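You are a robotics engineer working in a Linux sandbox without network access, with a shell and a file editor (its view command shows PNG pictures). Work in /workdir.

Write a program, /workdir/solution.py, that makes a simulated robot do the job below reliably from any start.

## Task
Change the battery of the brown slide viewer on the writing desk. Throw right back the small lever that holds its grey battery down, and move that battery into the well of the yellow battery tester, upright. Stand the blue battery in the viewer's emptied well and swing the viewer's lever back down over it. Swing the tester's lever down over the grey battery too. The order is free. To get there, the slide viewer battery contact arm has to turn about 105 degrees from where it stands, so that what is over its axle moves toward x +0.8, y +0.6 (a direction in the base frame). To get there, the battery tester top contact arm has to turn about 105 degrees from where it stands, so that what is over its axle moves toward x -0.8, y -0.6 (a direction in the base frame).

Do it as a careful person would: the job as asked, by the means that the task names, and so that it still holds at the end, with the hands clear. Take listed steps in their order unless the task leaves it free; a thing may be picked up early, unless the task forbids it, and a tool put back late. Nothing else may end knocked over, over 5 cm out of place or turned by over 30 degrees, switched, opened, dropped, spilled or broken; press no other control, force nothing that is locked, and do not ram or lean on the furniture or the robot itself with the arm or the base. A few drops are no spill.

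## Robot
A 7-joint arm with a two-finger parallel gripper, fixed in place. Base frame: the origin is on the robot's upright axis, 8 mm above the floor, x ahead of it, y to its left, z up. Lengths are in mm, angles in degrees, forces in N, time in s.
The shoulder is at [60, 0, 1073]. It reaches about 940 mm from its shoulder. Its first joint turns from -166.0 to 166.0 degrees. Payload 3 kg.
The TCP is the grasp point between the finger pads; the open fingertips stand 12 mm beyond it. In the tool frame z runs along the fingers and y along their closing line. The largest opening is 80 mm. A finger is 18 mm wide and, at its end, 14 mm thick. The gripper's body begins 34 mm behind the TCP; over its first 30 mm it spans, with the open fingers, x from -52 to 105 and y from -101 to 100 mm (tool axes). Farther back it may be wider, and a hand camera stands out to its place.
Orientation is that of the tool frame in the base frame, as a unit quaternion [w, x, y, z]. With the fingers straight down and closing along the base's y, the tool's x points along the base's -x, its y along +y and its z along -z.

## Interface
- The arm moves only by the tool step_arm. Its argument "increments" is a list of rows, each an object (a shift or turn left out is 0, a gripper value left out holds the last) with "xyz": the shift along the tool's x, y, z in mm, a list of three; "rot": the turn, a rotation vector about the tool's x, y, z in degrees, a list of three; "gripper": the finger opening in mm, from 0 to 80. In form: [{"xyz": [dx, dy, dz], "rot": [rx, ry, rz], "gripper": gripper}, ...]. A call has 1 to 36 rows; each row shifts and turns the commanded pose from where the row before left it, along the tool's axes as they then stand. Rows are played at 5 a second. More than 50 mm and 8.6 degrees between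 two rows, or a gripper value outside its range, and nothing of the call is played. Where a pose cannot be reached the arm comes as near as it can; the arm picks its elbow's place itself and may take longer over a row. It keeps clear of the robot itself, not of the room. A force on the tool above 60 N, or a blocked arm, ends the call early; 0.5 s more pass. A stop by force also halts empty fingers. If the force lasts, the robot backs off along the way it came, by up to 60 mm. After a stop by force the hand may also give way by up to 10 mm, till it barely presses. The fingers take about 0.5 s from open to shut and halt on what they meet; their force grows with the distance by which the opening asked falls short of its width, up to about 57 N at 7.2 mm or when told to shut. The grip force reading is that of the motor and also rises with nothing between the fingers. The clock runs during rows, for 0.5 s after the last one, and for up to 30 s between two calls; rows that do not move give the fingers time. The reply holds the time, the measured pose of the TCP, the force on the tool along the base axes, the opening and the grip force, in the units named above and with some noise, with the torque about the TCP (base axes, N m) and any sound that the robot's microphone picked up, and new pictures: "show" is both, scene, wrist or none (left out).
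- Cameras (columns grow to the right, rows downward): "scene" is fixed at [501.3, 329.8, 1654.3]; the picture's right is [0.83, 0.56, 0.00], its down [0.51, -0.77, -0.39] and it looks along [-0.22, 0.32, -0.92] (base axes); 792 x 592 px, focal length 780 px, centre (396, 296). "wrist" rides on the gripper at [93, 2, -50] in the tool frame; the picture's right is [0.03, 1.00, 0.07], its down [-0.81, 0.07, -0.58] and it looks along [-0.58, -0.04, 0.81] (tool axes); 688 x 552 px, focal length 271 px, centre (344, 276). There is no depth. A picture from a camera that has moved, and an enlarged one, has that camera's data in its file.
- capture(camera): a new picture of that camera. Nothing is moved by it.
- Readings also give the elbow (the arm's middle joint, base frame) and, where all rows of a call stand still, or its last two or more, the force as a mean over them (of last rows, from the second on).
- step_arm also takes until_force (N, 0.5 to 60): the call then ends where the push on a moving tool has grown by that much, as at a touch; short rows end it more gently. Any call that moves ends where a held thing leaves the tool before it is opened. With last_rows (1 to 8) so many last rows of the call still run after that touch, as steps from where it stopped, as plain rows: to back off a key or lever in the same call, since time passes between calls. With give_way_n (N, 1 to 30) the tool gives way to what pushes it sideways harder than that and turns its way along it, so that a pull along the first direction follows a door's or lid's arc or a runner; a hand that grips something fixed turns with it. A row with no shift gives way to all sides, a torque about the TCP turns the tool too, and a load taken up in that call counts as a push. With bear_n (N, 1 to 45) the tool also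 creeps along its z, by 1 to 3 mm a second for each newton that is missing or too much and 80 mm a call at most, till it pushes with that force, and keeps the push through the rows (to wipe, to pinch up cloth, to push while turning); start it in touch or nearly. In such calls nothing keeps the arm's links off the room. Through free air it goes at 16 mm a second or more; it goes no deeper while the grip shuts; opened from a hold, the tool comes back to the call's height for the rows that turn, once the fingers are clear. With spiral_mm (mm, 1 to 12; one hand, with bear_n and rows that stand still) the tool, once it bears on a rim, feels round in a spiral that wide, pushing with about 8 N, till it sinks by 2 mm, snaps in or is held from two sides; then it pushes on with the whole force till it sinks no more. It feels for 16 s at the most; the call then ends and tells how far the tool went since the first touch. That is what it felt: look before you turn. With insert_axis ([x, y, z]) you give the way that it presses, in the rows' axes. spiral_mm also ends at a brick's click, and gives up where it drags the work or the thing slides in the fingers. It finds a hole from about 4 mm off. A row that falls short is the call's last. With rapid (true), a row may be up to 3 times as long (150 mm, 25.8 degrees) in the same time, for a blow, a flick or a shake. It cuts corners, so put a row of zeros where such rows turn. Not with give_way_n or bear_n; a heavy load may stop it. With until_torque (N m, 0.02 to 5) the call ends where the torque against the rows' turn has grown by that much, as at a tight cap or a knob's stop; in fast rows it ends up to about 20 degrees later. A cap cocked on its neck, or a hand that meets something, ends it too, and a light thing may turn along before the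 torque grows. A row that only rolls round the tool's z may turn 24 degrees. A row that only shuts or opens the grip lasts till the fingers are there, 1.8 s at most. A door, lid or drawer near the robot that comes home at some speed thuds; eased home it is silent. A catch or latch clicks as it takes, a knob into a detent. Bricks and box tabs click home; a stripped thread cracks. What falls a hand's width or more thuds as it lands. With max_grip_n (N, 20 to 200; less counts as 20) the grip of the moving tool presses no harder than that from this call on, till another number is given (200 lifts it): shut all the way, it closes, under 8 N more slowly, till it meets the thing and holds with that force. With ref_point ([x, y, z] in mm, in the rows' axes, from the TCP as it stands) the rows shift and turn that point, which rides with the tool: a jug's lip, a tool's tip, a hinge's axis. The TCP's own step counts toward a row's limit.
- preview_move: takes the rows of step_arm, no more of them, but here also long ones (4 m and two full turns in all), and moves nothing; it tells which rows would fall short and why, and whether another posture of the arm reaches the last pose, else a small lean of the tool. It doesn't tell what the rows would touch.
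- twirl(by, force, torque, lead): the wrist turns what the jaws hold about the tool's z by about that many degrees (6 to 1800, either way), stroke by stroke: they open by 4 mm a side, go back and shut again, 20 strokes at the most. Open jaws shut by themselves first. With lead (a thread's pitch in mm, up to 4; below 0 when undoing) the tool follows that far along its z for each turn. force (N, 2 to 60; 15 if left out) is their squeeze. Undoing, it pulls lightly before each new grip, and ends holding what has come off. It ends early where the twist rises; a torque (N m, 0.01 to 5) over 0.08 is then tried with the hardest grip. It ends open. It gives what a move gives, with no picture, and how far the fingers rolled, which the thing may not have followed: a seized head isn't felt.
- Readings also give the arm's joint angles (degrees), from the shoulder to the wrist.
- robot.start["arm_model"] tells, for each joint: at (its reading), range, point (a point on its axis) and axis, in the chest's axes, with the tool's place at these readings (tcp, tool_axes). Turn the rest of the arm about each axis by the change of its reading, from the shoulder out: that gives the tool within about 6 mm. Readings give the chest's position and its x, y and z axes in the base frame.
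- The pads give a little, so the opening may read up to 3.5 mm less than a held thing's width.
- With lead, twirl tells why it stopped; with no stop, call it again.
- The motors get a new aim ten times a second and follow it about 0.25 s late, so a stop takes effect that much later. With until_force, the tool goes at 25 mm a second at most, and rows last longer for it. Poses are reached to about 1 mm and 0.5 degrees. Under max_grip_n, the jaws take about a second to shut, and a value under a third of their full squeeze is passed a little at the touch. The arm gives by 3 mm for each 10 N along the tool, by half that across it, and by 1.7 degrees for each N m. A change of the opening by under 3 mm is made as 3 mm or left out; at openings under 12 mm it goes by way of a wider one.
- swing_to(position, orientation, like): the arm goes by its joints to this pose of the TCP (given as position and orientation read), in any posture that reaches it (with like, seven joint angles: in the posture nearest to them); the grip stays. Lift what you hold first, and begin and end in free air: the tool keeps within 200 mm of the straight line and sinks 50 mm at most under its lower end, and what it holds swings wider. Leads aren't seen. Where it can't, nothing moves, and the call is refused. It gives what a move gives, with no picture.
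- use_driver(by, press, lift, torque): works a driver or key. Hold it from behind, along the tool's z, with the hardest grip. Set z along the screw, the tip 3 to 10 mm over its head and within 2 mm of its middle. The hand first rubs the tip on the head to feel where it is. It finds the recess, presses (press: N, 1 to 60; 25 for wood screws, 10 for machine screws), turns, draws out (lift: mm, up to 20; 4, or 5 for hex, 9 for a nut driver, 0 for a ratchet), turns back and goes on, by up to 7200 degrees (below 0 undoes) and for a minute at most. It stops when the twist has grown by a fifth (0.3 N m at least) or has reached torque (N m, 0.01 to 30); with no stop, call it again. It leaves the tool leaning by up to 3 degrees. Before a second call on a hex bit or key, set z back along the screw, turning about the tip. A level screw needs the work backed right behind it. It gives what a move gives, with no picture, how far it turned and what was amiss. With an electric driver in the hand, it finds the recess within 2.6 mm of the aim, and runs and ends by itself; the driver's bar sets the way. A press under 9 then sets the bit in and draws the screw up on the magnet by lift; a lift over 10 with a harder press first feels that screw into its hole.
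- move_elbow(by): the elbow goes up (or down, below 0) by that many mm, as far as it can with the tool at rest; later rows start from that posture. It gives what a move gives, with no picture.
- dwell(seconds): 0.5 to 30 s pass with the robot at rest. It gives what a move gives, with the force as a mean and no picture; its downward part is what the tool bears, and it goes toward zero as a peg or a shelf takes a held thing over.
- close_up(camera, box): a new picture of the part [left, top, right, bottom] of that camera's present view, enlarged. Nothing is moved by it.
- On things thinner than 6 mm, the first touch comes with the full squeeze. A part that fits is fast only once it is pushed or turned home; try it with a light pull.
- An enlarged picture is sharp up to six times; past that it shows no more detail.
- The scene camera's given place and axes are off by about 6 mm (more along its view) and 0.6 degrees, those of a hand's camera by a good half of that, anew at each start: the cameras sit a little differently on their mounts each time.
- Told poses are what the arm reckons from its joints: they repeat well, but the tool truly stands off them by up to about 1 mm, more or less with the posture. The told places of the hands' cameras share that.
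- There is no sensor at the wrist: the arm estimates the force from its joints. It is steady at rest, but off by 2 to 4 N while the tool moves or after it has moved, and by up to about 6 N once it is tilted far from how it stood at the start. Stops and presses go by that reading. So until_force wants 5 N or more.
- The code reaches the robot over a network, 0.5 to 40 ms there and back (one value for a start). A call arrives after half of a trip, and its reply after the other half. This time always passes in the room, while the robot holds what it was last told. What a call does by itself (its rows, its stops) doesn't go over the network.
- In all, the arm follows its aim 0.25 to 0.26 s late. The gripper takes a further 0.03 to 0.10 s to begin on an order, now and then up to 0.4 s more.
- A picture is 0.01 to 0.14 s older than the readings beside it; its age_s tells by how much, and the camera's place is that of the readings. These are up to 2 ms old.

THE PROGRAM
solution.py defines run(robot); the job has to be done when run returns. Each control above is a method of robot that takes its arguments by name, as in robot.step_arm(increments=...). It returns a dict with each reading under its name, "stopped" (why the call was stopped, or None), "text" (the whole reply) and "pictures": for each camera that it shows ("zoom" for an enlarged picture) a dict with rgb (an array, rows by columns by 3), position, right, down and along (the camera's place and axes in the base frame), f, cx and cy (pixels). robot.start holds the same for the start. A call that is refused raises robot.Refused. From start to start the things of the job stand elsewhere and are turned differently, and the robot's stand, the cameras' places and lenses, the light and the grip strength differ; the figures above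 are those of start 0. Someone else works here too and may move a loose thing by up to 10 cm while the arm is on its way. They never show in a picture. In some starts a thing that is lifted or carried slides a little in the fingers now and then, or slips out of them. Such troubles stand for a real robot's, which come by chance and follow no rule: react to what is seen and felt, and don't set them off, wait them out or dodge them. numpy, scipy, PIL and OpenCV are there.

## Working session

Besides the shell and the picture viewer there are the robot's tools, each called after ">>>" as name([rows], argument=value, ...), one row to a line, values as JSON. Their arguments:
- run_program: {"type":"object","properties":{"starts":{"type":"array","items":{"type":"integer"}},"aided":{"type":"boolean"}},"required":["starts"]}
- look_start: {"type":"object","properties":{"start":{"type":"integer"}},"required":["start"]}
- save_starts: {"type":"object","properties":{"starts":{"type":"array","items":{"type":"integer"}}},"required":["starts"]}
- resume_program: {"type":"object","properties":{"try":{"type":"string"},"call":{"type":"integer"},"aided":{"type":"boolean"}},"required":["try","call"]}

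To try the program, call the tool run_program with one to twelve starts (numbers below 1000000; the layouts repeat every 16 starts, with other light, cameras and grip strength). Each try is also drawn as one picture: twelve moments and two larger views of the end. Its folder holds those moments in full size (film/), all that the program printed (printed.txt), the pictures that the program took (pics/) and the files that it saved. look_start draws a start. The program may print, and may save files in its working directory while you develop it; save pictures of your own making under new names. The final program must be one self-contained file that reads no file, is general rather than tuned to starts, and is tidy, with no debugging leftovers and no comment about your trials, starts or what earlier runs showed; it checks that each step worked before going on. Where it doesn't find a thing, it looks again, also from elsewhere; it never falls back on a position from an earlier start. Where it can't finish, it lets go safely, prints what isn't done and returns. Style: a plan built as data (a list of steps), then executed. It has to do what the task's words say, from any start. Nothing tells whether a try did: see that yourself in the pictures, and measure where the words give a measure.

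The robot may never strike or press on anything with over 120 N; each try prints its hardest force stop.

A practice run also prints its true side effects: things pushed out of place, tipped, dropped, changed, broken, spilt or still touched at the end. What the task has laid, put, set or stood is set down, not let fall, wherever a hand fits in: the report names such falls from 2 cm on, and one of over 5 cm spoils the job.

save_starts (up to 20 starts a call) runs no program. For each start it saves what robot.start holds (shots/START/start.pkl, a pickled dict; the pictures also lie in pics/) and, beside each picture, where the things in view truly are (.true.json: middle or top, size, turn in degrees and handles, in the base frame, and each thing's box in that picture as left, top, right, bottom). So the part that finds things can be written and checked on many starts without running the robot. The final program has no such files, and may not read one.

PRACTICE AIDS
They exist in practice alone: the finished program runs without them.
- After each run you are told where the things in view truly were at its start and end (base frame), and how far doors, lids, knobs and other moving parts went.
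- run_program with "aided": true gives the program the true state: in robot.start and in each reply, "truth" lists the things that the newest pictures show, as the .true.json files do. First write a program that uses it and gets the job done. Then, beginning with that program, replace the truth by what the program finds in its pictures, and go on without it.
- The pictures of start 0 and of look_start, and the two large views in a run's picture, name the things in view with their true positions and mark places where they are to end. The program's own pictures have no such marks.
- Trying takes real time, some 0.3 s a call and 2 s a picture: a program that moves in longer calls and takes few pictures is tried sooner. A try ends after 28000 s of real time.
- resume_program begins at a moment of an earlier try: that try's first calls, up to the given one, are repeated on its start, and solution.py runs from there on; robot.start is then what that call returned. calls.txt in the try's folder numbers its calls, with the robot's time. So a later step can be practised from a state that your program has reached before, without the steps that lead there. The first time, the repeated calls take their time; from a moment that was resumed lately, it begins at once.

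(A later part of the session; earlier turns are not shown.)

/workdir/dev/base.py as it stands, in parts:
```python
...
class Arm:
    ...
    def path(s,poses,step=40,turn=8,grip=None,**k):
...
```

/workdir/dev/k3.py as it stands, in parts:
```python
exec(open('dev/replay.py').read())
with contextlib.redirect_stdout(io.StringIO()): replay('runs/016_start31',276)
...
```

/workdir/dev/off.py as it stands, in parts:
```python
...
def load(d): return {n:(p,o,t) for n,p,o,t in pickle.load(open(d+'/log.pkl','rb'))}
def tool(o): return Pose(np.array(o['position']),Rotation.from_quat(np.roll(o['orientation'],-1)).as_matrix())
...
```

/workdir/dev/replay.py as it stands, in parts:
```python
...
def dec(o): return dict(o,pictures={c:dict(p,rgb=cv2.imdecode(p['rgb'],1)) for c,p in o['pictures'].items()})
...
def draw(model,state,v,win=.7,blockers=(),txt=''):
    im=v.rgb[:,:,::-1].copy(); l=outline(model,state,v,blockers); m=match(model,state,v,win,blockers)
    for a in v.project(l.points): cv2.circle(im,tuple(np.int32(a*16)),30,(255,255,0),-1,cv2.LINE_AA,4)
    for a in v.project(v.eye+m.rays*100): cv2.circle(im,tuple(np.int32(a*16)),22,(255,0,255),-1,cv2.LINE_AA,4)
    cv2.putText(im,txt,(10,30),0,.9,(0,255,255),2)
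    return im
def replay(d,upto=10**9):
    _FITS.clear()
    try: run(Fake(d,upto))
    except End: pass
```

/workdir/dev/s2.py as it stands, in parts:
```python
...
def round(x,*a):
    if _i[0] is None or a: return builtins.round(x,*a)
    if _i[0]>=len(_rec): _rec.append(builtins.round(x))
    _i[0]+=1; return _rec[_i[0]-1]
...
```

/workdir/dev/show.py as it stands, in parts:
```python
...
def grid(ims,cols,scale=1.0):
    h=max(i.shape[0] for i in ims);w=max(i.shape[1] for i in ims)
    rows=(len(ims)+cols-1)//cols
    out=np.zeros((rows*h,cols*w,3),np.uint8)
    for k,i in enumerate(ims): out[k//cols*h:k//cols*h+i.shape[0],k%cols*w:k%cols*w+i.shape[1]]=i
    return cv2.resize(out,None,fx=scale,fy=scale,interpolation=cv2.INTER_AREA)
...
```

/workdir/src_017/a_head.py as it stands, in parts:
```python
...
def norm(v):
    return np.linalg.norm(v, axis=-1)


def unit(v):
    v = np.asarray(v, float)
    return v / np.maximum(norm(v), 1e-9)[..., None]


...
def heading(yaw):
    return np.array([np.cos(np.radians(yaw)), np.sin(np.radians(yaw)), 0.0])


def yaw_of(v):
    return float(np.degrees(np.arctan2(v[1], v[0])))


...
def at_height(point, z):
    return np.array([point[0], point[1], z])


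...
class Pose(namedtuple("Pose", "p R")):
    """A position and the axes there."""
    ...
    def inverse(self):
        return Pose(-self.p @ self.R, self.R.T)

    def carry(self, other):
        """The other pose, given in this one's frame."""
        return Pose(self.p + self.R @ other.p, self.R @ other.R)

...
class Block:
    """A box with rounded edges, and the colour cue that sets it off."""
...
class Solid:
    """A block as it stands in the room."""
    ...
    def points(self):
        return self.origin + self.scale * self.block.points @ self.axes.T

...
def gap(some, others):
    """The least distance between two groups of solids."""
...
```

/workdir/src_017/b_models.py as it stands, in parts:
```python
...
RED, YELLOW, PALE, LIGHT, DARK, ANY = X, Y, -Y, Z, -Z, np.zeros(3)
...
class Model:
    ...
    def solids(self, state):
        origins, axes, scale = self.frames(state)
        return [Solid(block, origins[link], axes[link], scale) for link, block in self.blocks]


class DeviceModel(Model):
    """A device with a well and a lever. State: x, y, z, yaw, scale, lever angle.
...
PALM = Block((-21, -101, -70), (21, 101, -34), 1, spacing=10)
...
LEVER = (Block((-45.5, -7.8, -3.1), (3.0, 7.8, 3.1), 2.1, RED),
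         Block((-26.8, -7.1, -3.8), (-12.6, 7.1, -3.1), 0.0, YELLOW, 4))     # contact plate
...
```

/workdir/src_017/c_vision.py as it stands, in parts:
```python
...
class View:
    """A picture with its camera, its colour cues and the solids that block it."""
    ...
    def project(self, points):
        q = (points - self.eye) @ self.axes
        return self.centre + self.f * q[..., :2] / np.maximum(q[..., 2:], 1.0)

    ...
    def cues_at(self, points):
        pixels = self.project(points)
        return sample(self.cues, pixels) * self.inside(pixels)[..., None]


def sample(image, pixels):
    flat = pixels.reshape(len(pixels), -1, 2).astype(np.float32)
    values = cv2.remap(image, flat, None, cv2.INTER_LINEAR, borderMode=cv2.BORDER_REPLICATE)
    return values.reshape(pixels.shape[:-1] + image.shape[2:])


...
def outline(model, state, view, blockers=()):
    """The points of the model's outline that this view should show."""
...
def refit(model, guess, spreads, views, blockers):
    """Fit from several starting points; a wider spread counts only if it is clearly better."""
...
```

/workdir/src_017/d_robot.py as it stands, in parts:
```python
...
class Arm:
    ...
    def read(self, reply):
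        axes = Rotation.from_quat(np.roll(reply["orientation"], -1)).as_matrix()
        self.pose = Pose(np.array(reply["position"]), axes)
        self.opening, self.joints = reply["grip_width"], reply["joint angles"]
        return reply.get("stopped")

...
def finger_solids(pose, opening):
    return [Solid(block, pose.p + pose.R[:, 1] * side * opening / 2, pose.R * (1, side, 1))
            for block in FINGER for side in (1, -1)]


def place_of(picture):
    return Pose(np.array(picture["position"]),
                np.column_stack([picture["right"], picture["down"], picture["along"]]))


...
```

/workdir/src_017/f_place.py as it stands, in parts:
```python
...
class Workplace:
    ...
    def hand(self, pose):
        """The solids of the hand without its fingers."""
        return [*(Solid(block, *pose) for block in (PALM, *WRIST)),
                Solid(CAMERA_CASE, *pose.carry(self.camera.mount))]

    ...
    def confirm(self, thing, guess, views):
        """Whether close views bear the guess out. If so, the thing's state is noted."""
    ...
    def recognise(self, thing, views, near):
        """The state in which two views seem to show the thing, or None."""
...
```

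```bash
cd /workdir && ls runs/018_start45/pics | wc -l && ls runs/018_start45/pics | tr '\n' ' ' | cut -c1-1500; f=$(ls runs/018_start45/pics/*.json | sed -n 50p); cat $f; cat runs/018_start45/printed.txt; cat dev/show.py
```

```text
238
000_scene.json 000_scene.png 000_wrist.json 000_wrist.png 001_wrist.json 001_wrist.png 004_zoom.json 004_zoom.png 006_zoom.json 006_zoom.png 010_zoom.json 010_zoom.png 012_zoom.json 012_zoom.png 014_wrist.json 014_wrist.png 018_wrist.json 018_wrist.png 021_wrist.json 021_wrist.png 025_zoom.json 025_zoom.png 028_zoom.json 028_zoom.png 032_zoom.json 032_zoom.png 035_zoom.json 035_zoom.png 039_zoom.json 039_zoom.png 042_zoom.json 042_zoom.png 046_zoom.json 046_zoom.png 049_zoom.json 049_zoom.png 053_zoom.json 053_zoom.png 061_zoom.json 061_zoom.png 069_zoom.json 069_zoom.png 078_zoom.json 078_zoom.png 086_zoom.json 086_zoom.png 091_zoom.json 091_zoom.png 094_zoom.json 094_zoom.png 098_zoom.json 098_zoom.png 101_zoom.json 101_zoom.png 105_zoom.json 105_zoom.png 108_zoom.json 108_zoom.png 112_zoom.json 112_zoom.png 116_zoom.json 116_zoom.png 121_zoom.json 121_zoom.png 124_zoom.json 124_zoom.png 127_zoom.json 127_zoom.png 131_zoom.json 131_zoom.png 138_zoom.json 138_zoom.png 141_zoom.json 141_zoom.png 145_zoom.json 145_zoom.png 148_zoom.json 148_zoom.png 152_zoom.json 152_zoom.png 155_zoom.json 155_zoom.png 159_wrist.json 159_wrist.png 162_wrist.json 162_wrist.png 165_zoom.json 165_zoom.png 169_zoom.json 169_zoom.png 172_zoom.json 172_zoom.png 176_zoom.json 176_zoom.png 184_zoom.json 184_zoom.png 187_zoom.json 187_zoom.png 191_zoom.json 191_zoom.png 194_zoom.json 194_zoom.png 197_wrist.json 197_wrist.png 200_wrist.json 200_wrist.png 204_zoom.json 204_zoom.png 207_zoom.json 207_zoom
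{"position": [257.8, 470.7, 943.0], "right": [-0.9255, 0.3789, 0.0053], "down": [0.2997, 0.7232, 0.6222], "along": [0.2319, 0.5774, -0.7828], "f": 1521.1, "cx": -110.4, "cy": 568.7, "age_s": 0.111}Trying to stand the blue battery in the viewer: the arm stopped: stopped in row 4: the held thing left the tool; the commanded pose is now the measured one
Trying to stand the blue battery in the viewer: the arm stopped: stopped in row 5: the force on the tool passed its limit at 68 N (the readings are from after the stop); the commanded pose is now the measured one
Trying to stand the blue battery in the viewer: the blue battery is not where it was
Trying to stand the blue battery in the viewer: the arm stopped: stopped in row 5: the held thing left the tool; the commanded pose is now the measured one
Done.
import sys,pickle,numpy as np,cv2
def grid(ims,cols,scale=1.0):
    h=max(i.shape[0] for i in ims);w=max(i.shape[1] for i in ims)
    rows=(len(ims)+cols-1)//cols
    out=np.zeros((rows*h,cols*w,3),np.uint8)
    for k,i in enumerate(ims): out[k//cols*h:k//cols*h+i.shape[0],k%cols*w:k%cols*w+i.shape[1]]=i
    return cv2.resize(out,None,fx=scale,fy=scale,interpolation=cv2.INTER_AREA)
if __name__=='__main__':
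    L=pickle.load(open(sys.argv[1]+'/log.pkl','rb'))
    ims=[]
    for n in sys.argv[4:]:
        for e in L:
            if e[0]==n:
                im=e[1]['rgb'][:,:,::-1].copy(); cv2.putText(im,n,(10,30),0,1,(0,255,255),2); ims.append(im)
    cv2.imwrite('view/a.png',grid(ims,int(sys.argv[2]),float(sys.argv[3])))
```

```bash
cd /workdir && cat > dev/pics.py <<'E'
import sys,glob,cv2,json; sys.path.insert(0,'dev')
from show import grid
d,a,b=sys.argv[1],int(sys.argv[2]),int(sys.argv[3]); ims=[]
for f in sorted(glob.glob(d+'/pics/*.png')):
    n=int(f.split('/')[-1][:3])
    if a<=n<=b:
        im=cv2.imread(f); cv2.putText(im,str(n),(10,50),0,1.8,(0,255,255),3); ims.append(im); j=json.load(open(f[:-3]+'json')); print(n,j['position'],j['along'],j['f'])
cv2.imwrite('view/a.png',grid(ims,int(sys.argv[4]),float(sys.argv[5])))
E
python dev/pics.py runs/018_start45 165 260 6 0.38
```

```text
165 [165.9, 521.8, 914.2] [0.6408, 0.5335, -0.5521] 1505.9
169 [166.1, 522.3, 799.5] [0.6403, 0.5337, -0.5524] 1214.4
172 [165.2, 522.5, 764.9] [0.6406, 0.5332, -0.5525] 987.8
176 [164.9, 522.6, 789.8] [0.6437, 0.5294, -0.5526] 631.9
184 [348.0, 557.5, 944.3] [0.5129, 0.3489, -0.7842] 396.3
187 [417.2, 472.1, 944.0] [0.5129, 0.349, -0.7843] 409.8
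191 [257.8, 470.7, 943.0] [0.2319, 0.5774, -0.7828] 1521.1
194 [152.0, 502.4, 943.0] [0.2317, 0.5774, -0.7829] 1513.6
197 [134.2, 440.4, 1060.4] [0.2319, 0.5775, -0.7828] 272.8
200 [239.8, 408.9, 1060.5] [0.2318, 0.5774, -0.7829] 272.8
204 [297.8, 450.3, 943.2] [0.2772, 0.5572, -0.7828] 1505.9
207 [194.7, 490.2, 943.4] [0.2769, 0.5575, -0.7827] 1505.9
210 [172.2, 432.6, 1030.5] [0.2768, 0.5572, -0.7829] 272.8
213 [275.1, 393.0, 1030.5] [0.277, 0.5573, -0.7828] 272.8
217 [333.2, 562.4, 980.4] [-0.0887, 0.1305, -0.9875] 1513.6
223 [347.4, 558.2, 945.0] [0.5147, 0.3493, -0.783] 397.6
227 [416.8, 473.0, 944.4] [0.5143, 0.3523, -0.7819] 410.7
230 [199.6, 676.1, 944.0] [0.5562, -0.2819, -0.7818] 1513.6
233 [157.5, 574.3, 944.1] [0.5559, -0.2822, -0.7819] 1505.9
237 [170.9, 432.3, 1031.6] [0.2833, 0.5565, -0.781] 272.8
240 [273.7, 391.8, 1031.6] [0.2835, 0.5564, -0.7811] 272.8
243 [334.7, 566.4, 981.1] [-0.0941, 0.1104, -0.9895] 1505.9
248 [347.5, 557.5, 943.7] [0.5201, 0.3484, -0.7798] 395.1
251 [417.0, 472.7, 943.5] [0.5203, 0.3484, -0.7798] 410.7
254 [296.3, 447.6, 943.8] [0.2836, 0.5554, -0.7817] 1513.6
257 [193.7, 488.5, 943.5] [0.2833, 0.5553, -0.7819] 1513.6
```

View /workdir/view/a.png

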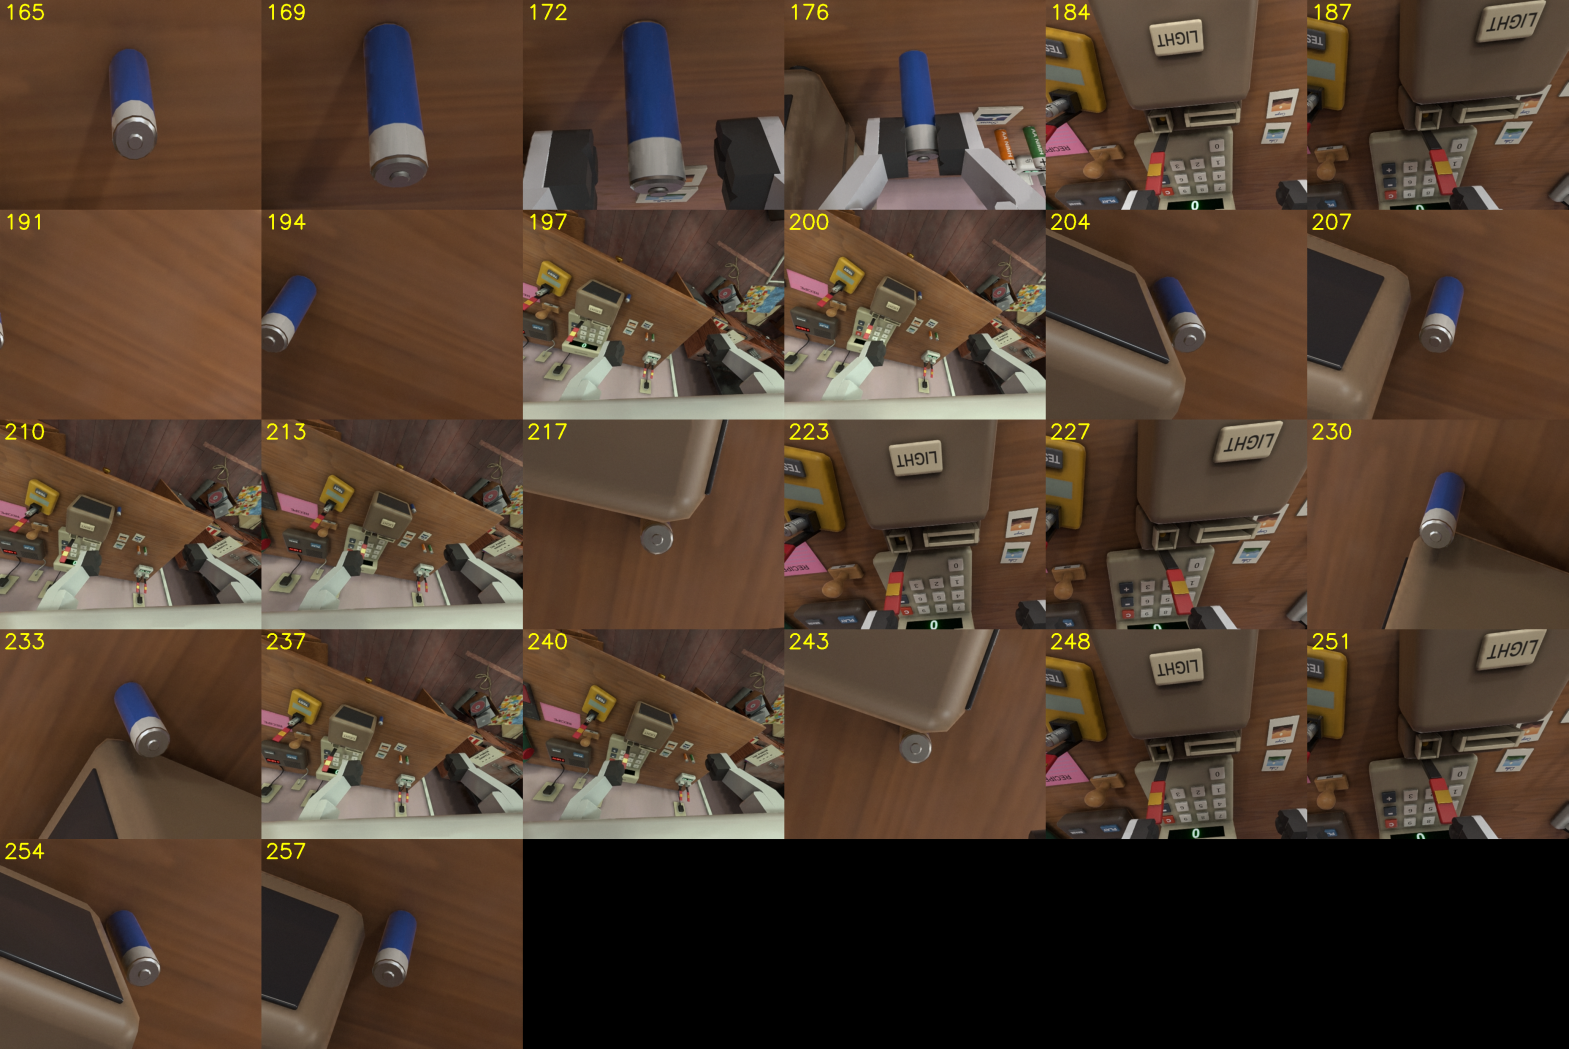

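View /workdir/runs/018_start45/film/07_225s.png

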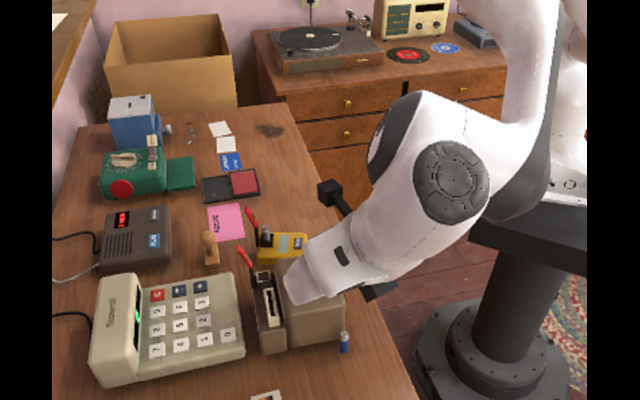

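```bash
cd /workdir && cat runs/018_start45/pics/217_zoom.json; echo; python dev/pics.py runs/018_start45 258 400 7 0.33
```

```text
{"position": [333.2, 562.4, 980.4], "right": [-0.6203, -0.783, -0.0479], "down": [-0.7794, 0.6082, 0.1504], "along": [-0.0887, 0.1305, -0.9875], "f": 1513.6, "cx": 244.1, "cy": 234.4, "age_s": 0.103}
261 [173.8, 432.8, 1030.3] [0.2744, 0.5594, -0.7822] 272.8
264 [276.2, 393.1, 1030.2] [0.2745, 0.5593, -0.7822] 272.8
267 [332.9, 562.8, 980.2] [-0.0878, 0.1299, -0.9876] 1513.6
271 [332.4, 562.8, 862.5] [-0.0877, 0.1295, -0.9877] 1513.6
274 [332.1, 563.4, 827.0] [-0.0874, 0.1297, -0.9877] 1369.0
278 [332.2, 563.6, 851.9] [-0.0871, 0.1298, -0.9878] 911.1
282 [275.5, 393.5, 1030.4] [0.2782, 0.5548, -0.7841] 272.8
286 [172.4, 433.7, 1030.8] [0.2774, 0.5549, -0.7843] 272.8
294 [347.6, 558.1, 944.6] [0.5186, 0.3452, -0.7823] 396.0
297 [416.7, 472.6, 943.5] [0.5188, 0.345, -0.7822] 408.9
301 [250.5, 479.0, 1014.9] [0.2161, 0.5839, -0.7825] 993.1
304 [144.0, 507.9, 1014.9] [0.2197, 0.5827, -0.7824] 865.4
307 [106.2, 370.6, 1061.5] [0.2195, 0.5829, -0.7824] 272.8
310 [212.1, 341.6, 1061.8] [0.2195, 0.583, -0.7822] 272.8
313 [224.4, 496.2, 943.7] [0.1838, 0.5937, -0.7834] 1513.6
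316 [116.6, 519.4, 943.3] [0.1839, 0.5938, -0.7834] 1513.6
320 [103.5, 457.8, 1030.6] [0.1878, 0.5935, -0.7826] 272.8
323 [210.6, 434.7, 1031.2] [0.1881, 0.5935, -0.7826] 272.8
326 [176.9, 530.2, 914.1] [0.228, 0.8023, -0.5517] 1513.6
329 [176.7, 529.7, 798.7] [0.228, 0.8023, -0.5518] 1214.4
332 [176.4, 528.4, 764.3] [0.228, 0.8022, -0.5518] 990.7
336 [176.3, 528.6, 788.8] [0.2282, 0.8023, -0.5517] 631.9
341 [369.2, 504.1, 964.3] [0.7043, 0.4388, -0.558] 542.5
344 [367.9, 504.3, 889.6] [0.7042, 0.4389, -0.5582] 371.7
346 [367.9, 504.3, 889.5] [0.7042, 0.4388, -0.5583] 638.1
350 [368.1, 504.7, 834.6] [0.7048, 0.4398, -0.5567] 638.1
356 [415.0, 472.5, 943.9] [0.5316, 0.3145, -0.7864] 407.1
360 [351.1, 562.2, 944.2] [0.5314, 0.3147, -0.7865] 394.2
363 [351.1, 562.2, 944.2] [0.5314, 0.3147, -0.7866] 395.1
366 [414.6, 472.8, 943.3] [0.5402, 0.313, -0.7812] 409.8
369 [406.0, 530.4, 943.3] [0.5374, 0.3161, -0.7819] 446.8
372 [404.8, 530.1, 934.8] [0.5375, 0.3161, -0.7818] 427.5
375 [404.4, 530.6, 904.9] [0.5375, 0.316, -0.7818] 356.8
383 [390.9, 520.6, 906.3] [0.535, 0.3217, -0.7812] 358.9
390 [380.6, 513.1, 901.1] [0.5333, 0.3194, -0.7833] 364.4
397 [372.4, 508.1, 888.8] [0.5394, 0.3118, -0.7823] 367.3
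```

View /workdir/view/a.png

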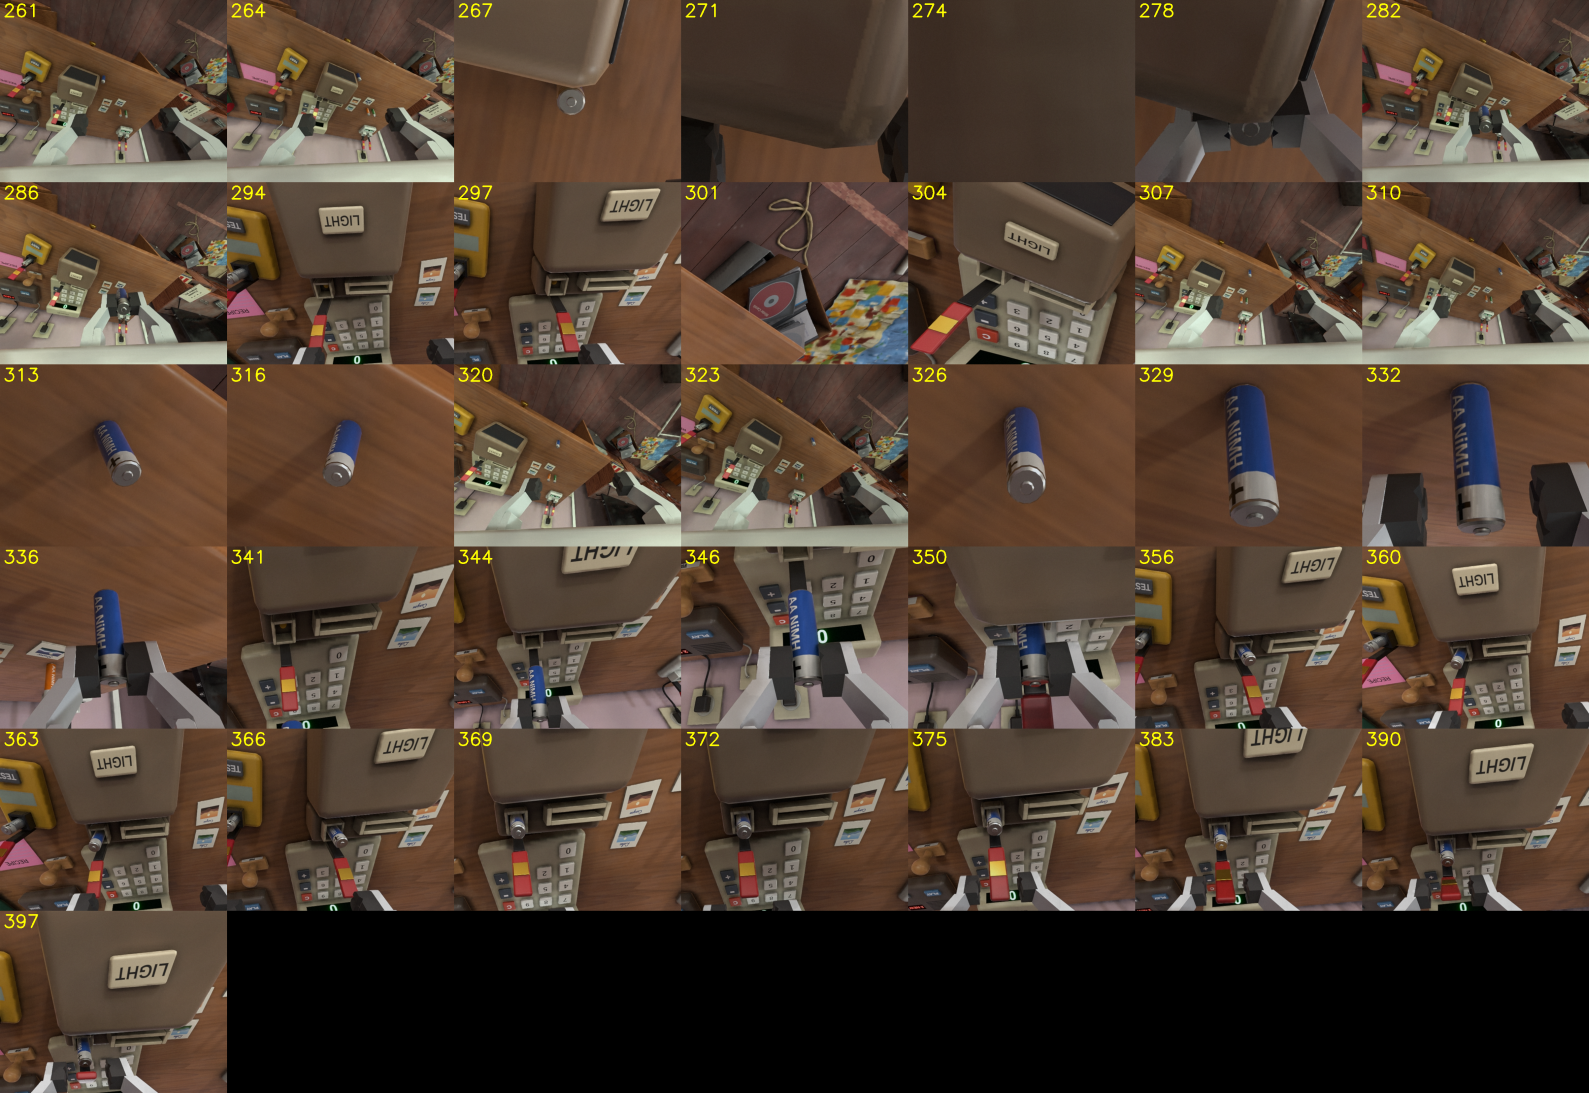

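```bash
cd /workdir && cat > dev/n1.py <<'E'
exec(open('dev/replay.py').read())
import json
with contextlib.redirect_stdout(io.StringIO()): replay('runs/019_start45',60)
place=_R[-1]; cam=place.camera
def V(n,opening=80):
    f=glob.glob(f'runs/018_start45/pics/{n:03d}_*.png')[0]; j=json.load(open(f[:-3]+'json')); j['rgb']=cv2.imread(f)[:,:,::-1].copy()
    P=place_of(j).carry(cam.correction); v=View(j,*P,cam.white); v.tool=P.carry(cam.mount.inverse()); v.blockers=finger_solids(v.tool,opening)+[Solid(PALM,*v.tool)]; return v
place.viewer.state[5]=110
print(place.confirm(place.viewer,place.viewer.state,[V(184),V(187)]))
vs=[V(204),V(207)]; b=place.blue
print(place.confirm(b,place.recognise(b,vs,np.array([290,610,720])),vs))
s0=b.state.copy(); top0=b.top
v=V(217,32); print('tool',v.tool.p,'top',top0)
f=refit(b.model,b.state,b.SINGLE,[v],place.solids(b)); b.state=f.state; print('top',b.top,b.top-top0,len(outline(b.model,s0,v,place.solids(b)).index))
ims=[draw(b.model,s0,v,1,place.solids(b)),draw(b.model,f.state,v,1,place.solids(b))]
ob=place.solids(b)
for t in (top0,b.top):
    for h in (35,0):
        P=Pose(t-7*Z+h*Z,v.tool.R); print(h,'hand',gap(place.hand(P),ob),'fingers',gap(finger_solids(P,32),ob))
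ims.append(draw(place.viewer.model,place.viewer.state,v,1))
for n in (271,274): 
    P=V(n).tool; print(n,P.p,'hand',gap(place.hand(P),ob),'fingers',gap(finger_solids(P,32),ob))
for a,c in ((223,227),(248,251),(294,297),(356,360)): place.confirm(place.viewer,place.viewer.state,[V(a),V(c)])
cv2.imwrite('view/a.png',grid(ims,3,.7))
E
python dev/n1.py
```

```text
  11 confirm V q0.87 [445.2 569.3 767.2] yaw 39.4 k 0.933 ang 110.2 moved 2.7 err [ 1.3 -2.   0.2 -0.6 53.4]
  12 confirm V q0.87 [445.2 569.3 767.2] yaw 39.4 k 0.933 ang 110.2 moved 0.0 err [ 1.3 -2.   0.2 -0.6 53.4]
True
  13 confirm B q0.63 [289.6 586.2 697.7] tilt 0.0 moved 0.3 err [ 18.1 -52.    0.2   0. ]
  14 confirm B q0.63 [289.6 586.2 697.7] tilt 0.0 moved 0.3 err [ 18.1 -52.    0.2   0. ]
True
tool [290.1 586.5 890.3] top [289.6 586.2 744.6]
  15 <module> B q0.68 [293.5 582.7 697.6] tilt 9.0 moved 5.3 err [-45.3 -42.5  -0.2   0. ]
top [297.9 576.8 744. ] [ 8.3 -9.4 -0.7] 57
35 hand 23.8788532797482 fingers 5.672405674633934
0 hand 14.048676617633115 fingers 5.672405674633934
35 hand 15.637536080377226 fingers -6.862762144400831
0 hand 2.0009242776987772 fingers -6.862762144400831
271 [289.4 586.9 772.3] hand 24.14484540243582 fingers 6.303441700958169
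274 [289.1 587.5 736.8] hand 14.826092166181313 fingers 6.952507975196648
  16 confirm V q0.82 [445.6 569.5 767.7] yaw 39.1 k 0.932 ang 110.1 moved 0.6 err [ 1.7 -2.   0.7 -0.9 53.3]
  17 confirm V q0.82 [445.6 569.5 767.7] yaw 39.1 k 0.932 ang 110.1 moved 0.0 err [ 1.7 -2.   0.7 -0.9 53.3]
  18 confirm V q0.79 [445.7 569.5 767.2] yaw 39.0 k 0.935 ang 109.9 moved 0.5 err [ 1.8 -2.   0.2 -1.  53.1]
  19 confirm V q0.79 [445.7 569.5 767.1] yaw 39.0 k 0.936 ang 109.8 moved 0.0 err [ 1.8 -2.   0.1 -1.  53. ]
  20 confirm V q0.85 [448.8 567.  767.5] yaw 35.8 k 0.932 ang 109.8 moved 4.1 err [ 3.  -5.9  0.5 -4.2 53. ]
  21 confirm V q0.85 [448.8 567.  767.5] yaw 35.8 k 0.932 ang 109.8 moved 0.0 err [ 3.  -5.9  0.5 -4.2 53. ]
  22 confirm V q0.81 [449.  567.2 766.9] yaw 35.8 k 0.934 ang 110.0 moved 0.7 err [ 3.3 -5.8 -0.1 -4.2 53.2]
  23 confirm V q0.81 [449.  567.2 766.9] yaw 35.8 k 0.934 ang 110.0 moved 0.0 err [ 3.3 -5.8 -0.1 -4.2 53.2]
```

View /workdir/view/a.png

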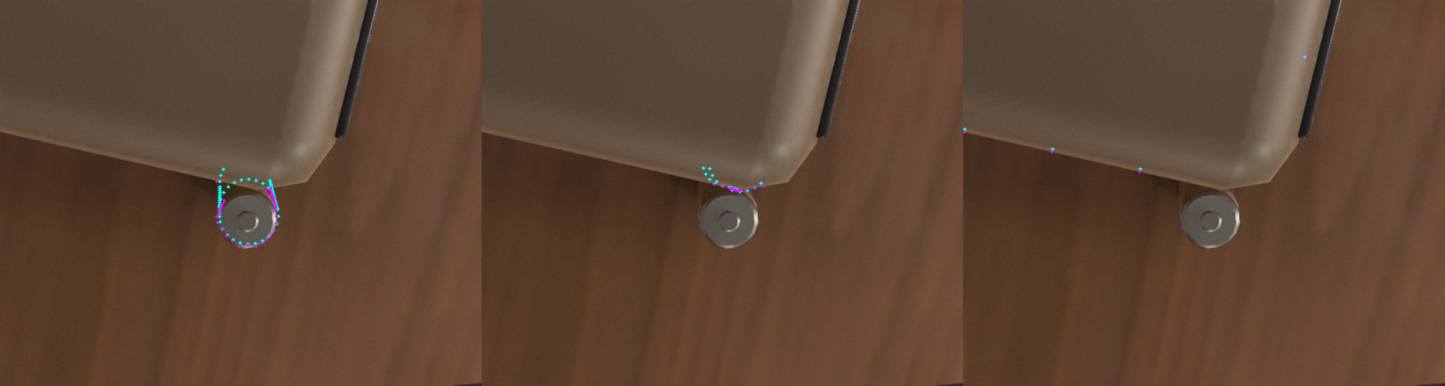

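```bash
cd /workdir && cat > dev/n2.py <<'E'
exec(open('dev/n1.py').read().split("vs=[V(204)")[0])
ims=[]
for a,c in ((248,251),(261,264),(282,286),(294,297)):
    place.confirm(place.viewer,place.viewer.state,[V(a),V(c)])
    if a==248: s0=place.viewer.state.copy()
s1=place.viewer.state
for n in (267,271,274,278):
    v=V(n,32); im=v.rgb[:,:,::-1].copy(); im=np.clip(im*1.8,0,255).astype(np.uint8)
    for s,c in ((s0,(255,255,0)),(s1,(0,0,255))):
        m=DeviceModel((Block((-124.0, -24.8, -74.8), (-21.5, 104.8, 35.0), 13.0, ANY, 2),),LEVER,(20.1,0,53.6),74.8)
        for a in v.project(outline(m,s,v).points): cv2.circle(im,tuple(np.int32(a)),3,c,-1)
    ims.append(im)
cv2.imwrite('view/a.png',grid(ims,4,.55))
E
python dev/n2.py | grep confirm | awk 'NR%2==0'
```

```text
  12 confirm V q0.87 [445.2 569.3 767.2] yaw 39.4 k 0.933 ang 110.2 moved 0.0 err [ 1.3 -2.   0.2 -0.6 53.4]
  14 confirm V q0.79 [445.7 569.5 767.1] yaw 39.0 k 0.936 ang 109.8 moved 0.0 err [ 1.8 -2.   0.1 -1.  53. ]
  16 confirm V q0.64 [446.2 569.5 769.5] yaw 39.4 k 0.941 ang 108.5 moved 0.3 err [ 2.2 -2.4  2.5 -0.6 51.7]
  18 confirm V q0.62 [450.  567.3 768.3] yaw 35.9 k 0.938 ang 106.2 moved 0.1 err [ 4.1 -6.3  1.3 -4.1 49.4]
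  20 confirm V q0.85 [448.8 567.  767.5] yaw 35.8 k 0.932 ang 109.7 moved 0.0 err [ 3.  -5.9  0.5 -4.2 52.9]
```

View /workdir/view/a.png

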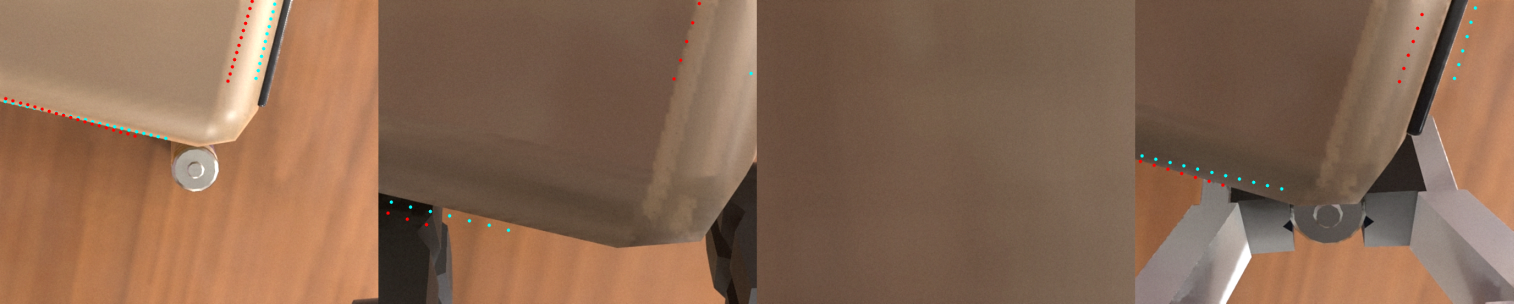

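```bash
cd /workdir && cat > dev/n3.py <<'E'
import pickle,glob,numpy as np
np.set_printoptions(precision=1,suppress=True)
for d in sorted(glob.glob('runs/01[679]_start*')):
    try: L=pickle.load(open(d+'/rec.pkl','rb'))
    except Exception: continue
    K={}
    for n,k,o in L[:45]:
        t=o.get('truth')
        if t and o.get('pictures'):
            T=t['things'] if isinstance(t,dict) else t
            K.update({x['name']:x for x in T})
    out=[]
    for b,w in (('slide viewer','slide viewer battery well'),('battery tester','battery tester well')):
        if b not in K or w not in K: continue
        B,W=K[b],K[w]; y=np.radians(W['yaw']+90); R=np.array([[np.cos(y),-np.sin(y),0],[np.sin(y),np.cos(y),0],[0,0,1]])
        k=max(K['battery']['size'])/50.3
        c=(np.array(B['centre'])-W['top'])@R; s=np.array(B['size'])[[1,0,2]]
        out+=[(c-s/2)/k,(c+s/2)/k]
    print(d,round(k,3),*out)
E
python dev/n3.py
```

```text
runs/016_start17 0.934 [-128.3  -25.1  -74.9] [ 22.6 105.4  51.4] [-86.3 -40.5 -27.8] [22.8 39.8 51.4]
runs/016_start18 0.954 [-128.3  -25.1  -74.9] [ 22.6 104.8  51.9] [-85.  -40.6 -28.3] [24.  40.  51.3]
runs/016_start27 1.034 [-126.8  -24.7  -75.4] [ 23.1 104.9  50.3] [-84.8 -39.8 -28.1] [23.6 40.5 51.3]
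runs/016_start28 0.954 [-125.4  -25.7  -73.9] [ 23.4 103.2  50.8] [-85.1 -40.  -28.8] [22.9 39.6 49.8]
runs/016_start29 0.934 [-125.5  -25.1  -74.4] [ 24.3 104.4  50.8] [-84.3 -39.  -28.4] [23.8 40.2 49.8]
runs/016_start30 1.054 [-125.1  -24.3  -73.6] [ 23.9 104.7  50.8] [-83.9 -39.3 -27.5] [23.4 39.5 50.3]
runs/016_start31 1.034 [-124.9  -24.7  -74. ] [ 24.1 104.   50.8] [-84.4 -39.8 -27.6] [23.  39.6 50.8]
runs/016_start32 0.954 [-126.9  -25.7  -74.9] [ 24.  105.3  51.9] [-84.5 -40.1 -28.3] [24.5 40.6 51.3]
runs/016_start33 0.934 [-128.3  -25.1  -74.9] [ 22.6 105.4  51.4] [-86.3 -40.5 -27.8] [22.8 39.8 51.4]
runs/016_start49 0.934 [-127.7  -26.   -74.9] [ 23.2 104.5  51.4] [-86.3 -40.5 -27.8] [22.8 39.8 51.4]
runs/017_start16 0.954 [-126.9  -25.7  -74.9] [ 24.  105.3  51.9] [-84.5 -40.1 -28.3] [24.5 40.6 51.3]
runs/017_start19 0.934 [-127.6  -24.8  -76. ] [ 23.3 104.7  50.3] [-85.2 -39.8 -28.9] [22.9 40.4 50.3]
runs/017_start20 0.934 [-126.1  -25.2  -74.4] [ 23.7 104.3  50.8] [-85.2 -39.9 -28.4] [22.9 39.3 49.8]
runs/017_start21 0.934 [-126.5  -24.6  -74.4] [ 23.4 104.9  50.8] [-85.3 -39.1 -28.4] [22.8 40.1 49.8]
runs/017_start22 1.054 [-127.2  -24.8  -75.4] [ 23.7 105.2  50.8] [-85.7 -41.  -28.5] [23.5 39.6 51.2]
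runs/017_start24 0.934 [-126.2  -25.3  -74.4] [ 23.7 104.2  50.8] [-85.2 -39.6 -27.8] [22.8 39.6 51.4]
runs/017_start25 1.074 [-127.2  -25.4  -75.4] [ 23.7 105.   51.2] [-84.8 -40.1 -27.5] [24.2 40.1 51.7]
runs/017_start26 0.974 [-125.8  -25.3  -74.9] [ 24.1 104.   50.3] [-84.7 -40.  -28.2] [23.1 40.  50.8]
runs/017_start28 0.954 [-125.4  -25.7  -73.9] [ 23.4 103.2  50.8] [-85.1 -40.  -28.8] [22.9 39.6 49.8]
runs/017_start29 0.934 [-125.5  -25.1  -74.4] [ 24.3 104.4  50.8] [-84.3 -39.  -28.4] [23.8 40.2 49.8]
runs/017_start30 1.054 [-125.1  -24.3  -73.6] [ 23.9 104.7  50.8] [-83.9 -39.3 -27.5] [23.4 39.5 50.3]
runs/019_start45 0.934 [-125.5  -25.1  -74.4] [ 24.3 104.4  50.8] [-84.3 -39.  -28.4] [23.8 40.2 49.8]
```

```bash
cd /workdir && cat > dev/n4.py <<'E'
exec(open('dev/n1.py').read().split("vs=[V(204)")[0])
ob=place.viewer.solids()
sharp=[Solid(Block((-124.0, -24.8, -74.8), (-21.5, 104.8, 35.0), 0.5, ANY, 2),ob[0].origin,ob[0].axes,ob[0].scale)]
for n in (271,274,278):
    P=V(n).tool; print(n,[(o,round(gap(finger_solids(P,o),ob),1),round(gap(finger_solids(P,o),sharp),1)) for o in (32,23,13)],gap(place.hand(P),sharp))
E
python dev/n4.py | tail -3; grep -n "STEP\|hold H\|Trying\|grip yaw\|chart" runs/017_start26/printed.txt | cut -c1-190 | sed -n 8,60p
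```

```text
271 [(32, np.float64(6.3), np.float64(4.7)), (23, np.float64(4.1), np.float64(0.4)), (13, np.float64(1.9), np.float64(-1.5))] 17.16874533670674
274 [(32, np.float64(7.0), np.float64(4.6)), (23, np.float64(4.4), np.float64(0.3)), (13, np.float64(2.4), np.float64(-0.8))] 12.136374745396557
278 [(32, np.float64(7.0), np.float64(4.3)), (23, np.float64(4.3), np.float64(0.0)), (13, np.float64(2.3), np.float64(-1.0))] 12.473366882899452
49:  0 hold H q0.84 [84.] [546.6 535.9 770.1] tilt 0.3 change [-0.2 -0.1 -0.5] err [-0.5  0.1 -0.5  0. ]
54:STEP stand the blue battery in the viewer call 122
59:  chart clutter 823 bare 5
60:  grip yaw 37 pitch 22 open 32 hold [16.8 -0.  41.6] room 9.7 crowded seat -1.3 0
65:  0 hold H q0.69 [69.] [262.5 663.2 767.8] tilt 0.1 change [-0.1 -0.1 -0.3] err [-0.3  0.4  0.2  0. ]
66:Trying FAULT drop
70:  0 hold H q0.00 [] [453.6 666.1 871.2] tilt 0.2 change [0. 0. 0.] err [ 27.9 157.7 100.6   0. ]
71:Trying to stand the blue battery in the viewer: the blue battery has left the fingers
84:  chart clutter 1125 bare 14
85:  grip yaw -34 pitch 20 open 31 hold [-19.8   0.   17.5] room 1.0  seat -100.0 None
90:  0 hold H q0.75 [75.] [290.8 672.  773.8] tilt 90.1 change [-0.1 -0.1 -0.4] err [-0.3 -0.6 -0.3 90. ]
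91:  chart clutter 1706 bare 27
92:  0 hold H q0.79 [79.] [199.1 810.5 775.6] tilt 90.5 change [ 0.  -0.  -0.2] err [ 0.3  0.2 -0.6 90. ]
93:  0 hold H q0.79 [79.] [198.8 810.4 749.7] tilt 90.3 change [0.1 0.2 0.2] err [-0.7  0.3 -0.4 90. ]
95:Trying to stand the blue battery in the viewer: the blue battery needs another grip
100:  chart clutter 2798 bare 92
101:  grip yaw -88 pitch -46 open 31 hold [23.7 -0.  38.5] room 0.8  seat -3.3 30
106:  0 hold H q0.79 [57. 79.] [188.5 813.2 778.4] tilt 98.2 change [ 4.8 -1.3 -1.4] err [-0.1 -0.1 -0.1 89. ]
109:  0 hold H q0.73 [73.] [453.7 666.4 870.4] tilt 0.3 change [ 0.3 -0.   0.1] err [-0.7  0.  -0.1  9. ]
110:  0 hold H q0.00 [0. 0.] [453.6 665.8 815.8] tilt 0.3 change [0. 0. 0.] err [-0.3  0.2 -0.7  9. ]
111:Trying to stand the blue battery in the viewer: the blue battery can't be made out in the fingers
116:  0 hold H q0.76 [76.] [453.5 666.3 872.1] tilt 0.1 change [-1.2  0.4 -0.8] err [-0.5 -0.7  0.6  8. ]
118:  0 hold H q0.31 [ 0. 31.] [453.4 666.4 816.7] tilt 0.2 change [0. 0. 0.] err [ 0.4 -0.4  0.2  8. ]
119:Trying to stand the blue battery in the viewer: the blue battery can't be made out in the fingers
124:  0 hold H q0.74 [74.] [453.3 666.1 871. ] tilt 0.3 change [-0.1  0.1  0.1] err [ 0.  -0.3  0.5  8. ]
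126:  0 hold H q0.39 [ 0. 39.] [453.1 666.1 817.4] tilt 0.4 change [0. 0. 0.] err [-0.  -0.1  0.9  8. ]
127:Trying to stand the blue battery in the viewer: the blue battery can't be made out in the fingers
132:  0 hold H q0.74 [74.] [453.2 667.1 870.8] tilt 0.3 change [-0.4  0.  -0.1] err [ 0.  -0.3  0.3  8. ]
134:  0 hold H q0.35 [ 0. 35.] [454.5 666.2 817.5] tilt 0.2 change [0. 0. 0.] err [ 0.3 -0.6  1.   7. ]
135:Trying to stand the blue battery in the viewer: the blue battery can't be made out in the fingers
136:  chart clutter 5120 bare 0
```

```bash
cd /workdir && cat > dev/n5.py <<'E'
exec(open('dev/replay.py').read())
C=[]
_rel=relief
def relief(views,middle):
    p=_R[-1]; C.append((D,[dict(rgb=v.rgb,f=v.f,cx=v.centre[0]+.5,cy=v.centre[1]+.5,eye=v.eye,axes=v.axes,white=p.camera.white,blockers=[(s.block.lo-s.block.radius,s.block.hi+s.block.radius,s.block.radius,s.origin,s.axes,s.scale) for s in v.blockers]) for v in views],middle,[None if t.state is None else t.state.copy() for t in p.things])); return _rel(views,middle)
for D in sorted(glob.glob('runs/01[679]_start*')):
    if not glob.glob(D+'/rec.pkl'): continue
    n=[int(f.split('chart')[1][:-4]) for f in glob.glob(D+'/chart*.png')]
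    if not n: continue
    with contextlib.redirect_stdout(io.StringIO()): replay(D,sorted(n)[:3][-1]+1)
    print(D,len(C),flush=True)
pickle.dump(C,open('cache/charts.pkl','wb'))
E
time timeout 560 python dev/n5.py | tail -25; rm -f chart*.png
```

```text
runs/016_start17 1
runs/016_start18 2
runs/016_start27 3
runs/016_start28 4
runs/016_start29 5
runs/016_start30 6
runs/016_start31 7
runs/016_start32 8
runs/016_start33 9
runs/016_start49 9
runs/017_start16 10
real	9m20.016s
user	9m13.106s
sys	0m0.784s
```

```bash
cd /workdir && cat > dev/n5.py <<'E'
exec(open('dev/replay.py').read())
from multiprocessing import Pool
def one(D):
    n=sorted(int(f.split('chart')[1][:-4]) for f in glob.glob(D+'/chart*.png'))[:4]
    if not n: return []
    with contextlib.redirect_stdout(io.StringIO()): replay(D,14)
    cam=_R[-1].camera; L=_R[0].r.L; out=[]; K={}
    for i,(_,_,o) in enumerate(L):
        t=o.get('truth')
        if t and o.get('pictures'): K.update({x['name']:x for x in (t['things'] if isinstance(t,dict) else t)})
        if i+1 in n:
            idx=[j for j in range(i+1) if L[j][0]=='capture'][-2:]
            vs=[]
            for j in idx:
                r=L[j-1][2]; pic=dec(L[j][2])['pictures']['wrist']; P=place_of(pic).carry(cam.correction)
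                vs.append((pic,tuple(P),cam.white,(np.array(r['position']),Rotation.from_quat(np.roll(r['orientation'],-1)).as_matrix()),r['grip_width']))
            v=K['slide viewer']; out.append((D,i,vs,v['centre'][2]-v['size'][2]/2,dict(K)))
    return out
with Pool(2) as p: C=sum(p.map(one,sorted(glob.glob('runs/01[679]_start*')),1),[])
pickle.dump(C,open('cache/charts.pkl','wb')); print(len(C))
E
time OMP_NUM_THREADS=1 timeout 560 python dev/n5.py | tail -25
```

```text
38
real	1m18.038s
user	2m27.877s
sys	0m1.306s
```

```bash
cd /workdir && cat > dev/n6.py <<'E'
exec(open('dev/replay.py').read())
C=pickle.load(open('cache/charts.pkl','rb'))
def load(c):
    D,i,vs,desk,K=c; views=[]
    for pic,P,white,tool,op in vs:
        v=View(pic,*P,white); tool=Pose(*tool); v.blockers=finger_solids(tool,op)+[Solid(PALM,*tool)]; v.tool=tool; views.append(v)
    e=(views[0].eye+views[1].eye)/2; yaw=yaw_of(views[0].tool.R[:,1])-90
    return views,at_height(e+0.55*(e[2]-desk)*heading(yaw),desk)
if __name__=='__main__':
    ims=[]
    for k,c in enumerate(C):
        views,middle=load(c); points,measured=relief(views,middle); height=points[...,2]-middle[2]
        flat,tint=measured&(abs(height)<8),views[0].cues_at(points)[...,:2]; f0=flat.copy()
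        flat&=norm(tint-np.median(tint[flat],0))<0.08
        bare=distance_transform_edt(cv2.medianBlur(flat.astype(np.uint8),7))>24
        near=measured&(abs(height)<15)
        print(k,c[0][5:],c[1],'bare',bare[::8,::8].sum(),'flat0',f0.sum(),'flat',flat.sum(),'median h %.1f'%np.median(height[near]))
        if str(k) in sys.argv:
            base=views[1].eye-views[0].eye; along,across=unit(at_height(base,0)),unit(np.cross(Z,base))
            g=middle+np.arange(-316,316,1.5)[:,None]*along+np.arange(-220,220,1.5)[:,None,None]*across
            a=sample(views[0].rgb,views[0].project(g))[:,:,::-1].copy()
            h=cv2.applyColorMap(np.clip(128+height*5,0,255).astype(np.uint8),cv2.COLORMAP_JET)*measured[...,None]
            b=np.dstack([f0*120,flat*120+bare*135,0*f0]).astype(np.uint8)
            ims+=[a,h.astype(np.uint8),b]
    if ims: cv2.imwrite('view/a.png',grid(ims,3,1))
E
python dev/n6.py
```

```text
0 016_start17 152 bare 40 flat0 35179 flat 31374 median h 2.0
1 016_start18 140 bare 30 flat0 36855 flat 32729 median h 0.0
2 016_start27 140 bare 38 flat0 30583 flat 27247 median h 1.4
3 016_start28 147 bare 43 flat0 31010 flat 27771 median h 0.0
4 016_start29 140 bare 9 flat0 31405 flat 28629 median h 4.1
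5 016_start30 140 bare 47 flat0 42474 flat 38421 median h 4.0
6 016_start31 140 bare 176 flat0 57017 flat 53317 median h -0.3
7 016_start32 140 bare 258 flat0 47435 flat 43495 median h 0.0
8 016_start33 152 bare 63 flat0 37462 flat 33944 median h 0.6
9 016_start49 179 bare 192 flat0 43691 flat 40505 median h -1.1
10 016_start49 199 bare 160 flat0 40312 flat 37015 median h -0.3
11 016_start49 224 bare 77 flat0 48004 flat 44593 median h -0.3
12 017_start16 169 bare 252 flat0 47303 flat 43107 median h 0.0
13 017_start19 283 bare 2 flat0 27342 flat 24483 median h 0.0
14 017_start19 356 bare 28 flat0 36499 flat 32703 median h -1.1
15 017_start20 258 bare 91 flat0 57009 flat 43086 median h -1.4
16 017_start21 171 bare 181 flat0 45571 flat 41856 median h 3.4
17 017_start21 233 bare 68 flat0 35817 flat 32587 median h 3.7
18 017_start22 155 bare 81 flat0 26895 flat 24870 median h 0.0
19 017_start22 175 bare 47 flat0 23492 flat 21632 median h 3.0
20 017_start22 205 bare 80 flat0 31115 flat 26920 median h 2.8
21 017_start22 264 bare 199 flat0 40953 flat 38168 median h 0.8
22 017_start24 147 bare 154 flat0 43087 flat 39795 median h 0.3
23 017_start24 214 bare 46 flat0 35592 flat 32380 median h 0.9
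24 017_start25 154 bare 2 flat0 31063 flat 26645 median h 0.9
25 017_start25 221 bare 0 flat0 27838 flat 23131 median h -0.6
26 017_start25 241 bare 0 flat0 32090 flat 27586 median h 0.6
27 017_start25 254 bare 0 flat0 10612 flat 9483 median h 1.2
28 017_start26 140 bare 4 flat0 28047 flat 25479 median h -2.8
29 017_start26 201 bare 8 flat0 33723 flat 30534 median h -0.9
30 017_start26 221 bare 25 flat0 29631 flat 26817 median h -0.8
31 017_start26 250 bare 71 flat0 38758 flat 35122 median h 0.0
32 017_start28 147 bare 200 flat0 41911 flat 38612 median h 0.0
33 017_start28 169 bare 45 flat0 35382 flat 32150 median h -0.6
34 017_start28 203 bare 193 flat0 41391 flat 38098 median h -1.1
35 017_start29 162 bare 9 flat0 25904 flat 22972 median h 1.4
36 017_start30 150 bare 76 flat0 47225 flat 42966 median h 3.7
37 019_start45 140 bare 165 flat0 38576 flat 35636 median h 0.6
```

```bash
cd /workdir && python dev/n6.py 25 27 28 13 >/dev/null
```

```text
(no output)
```

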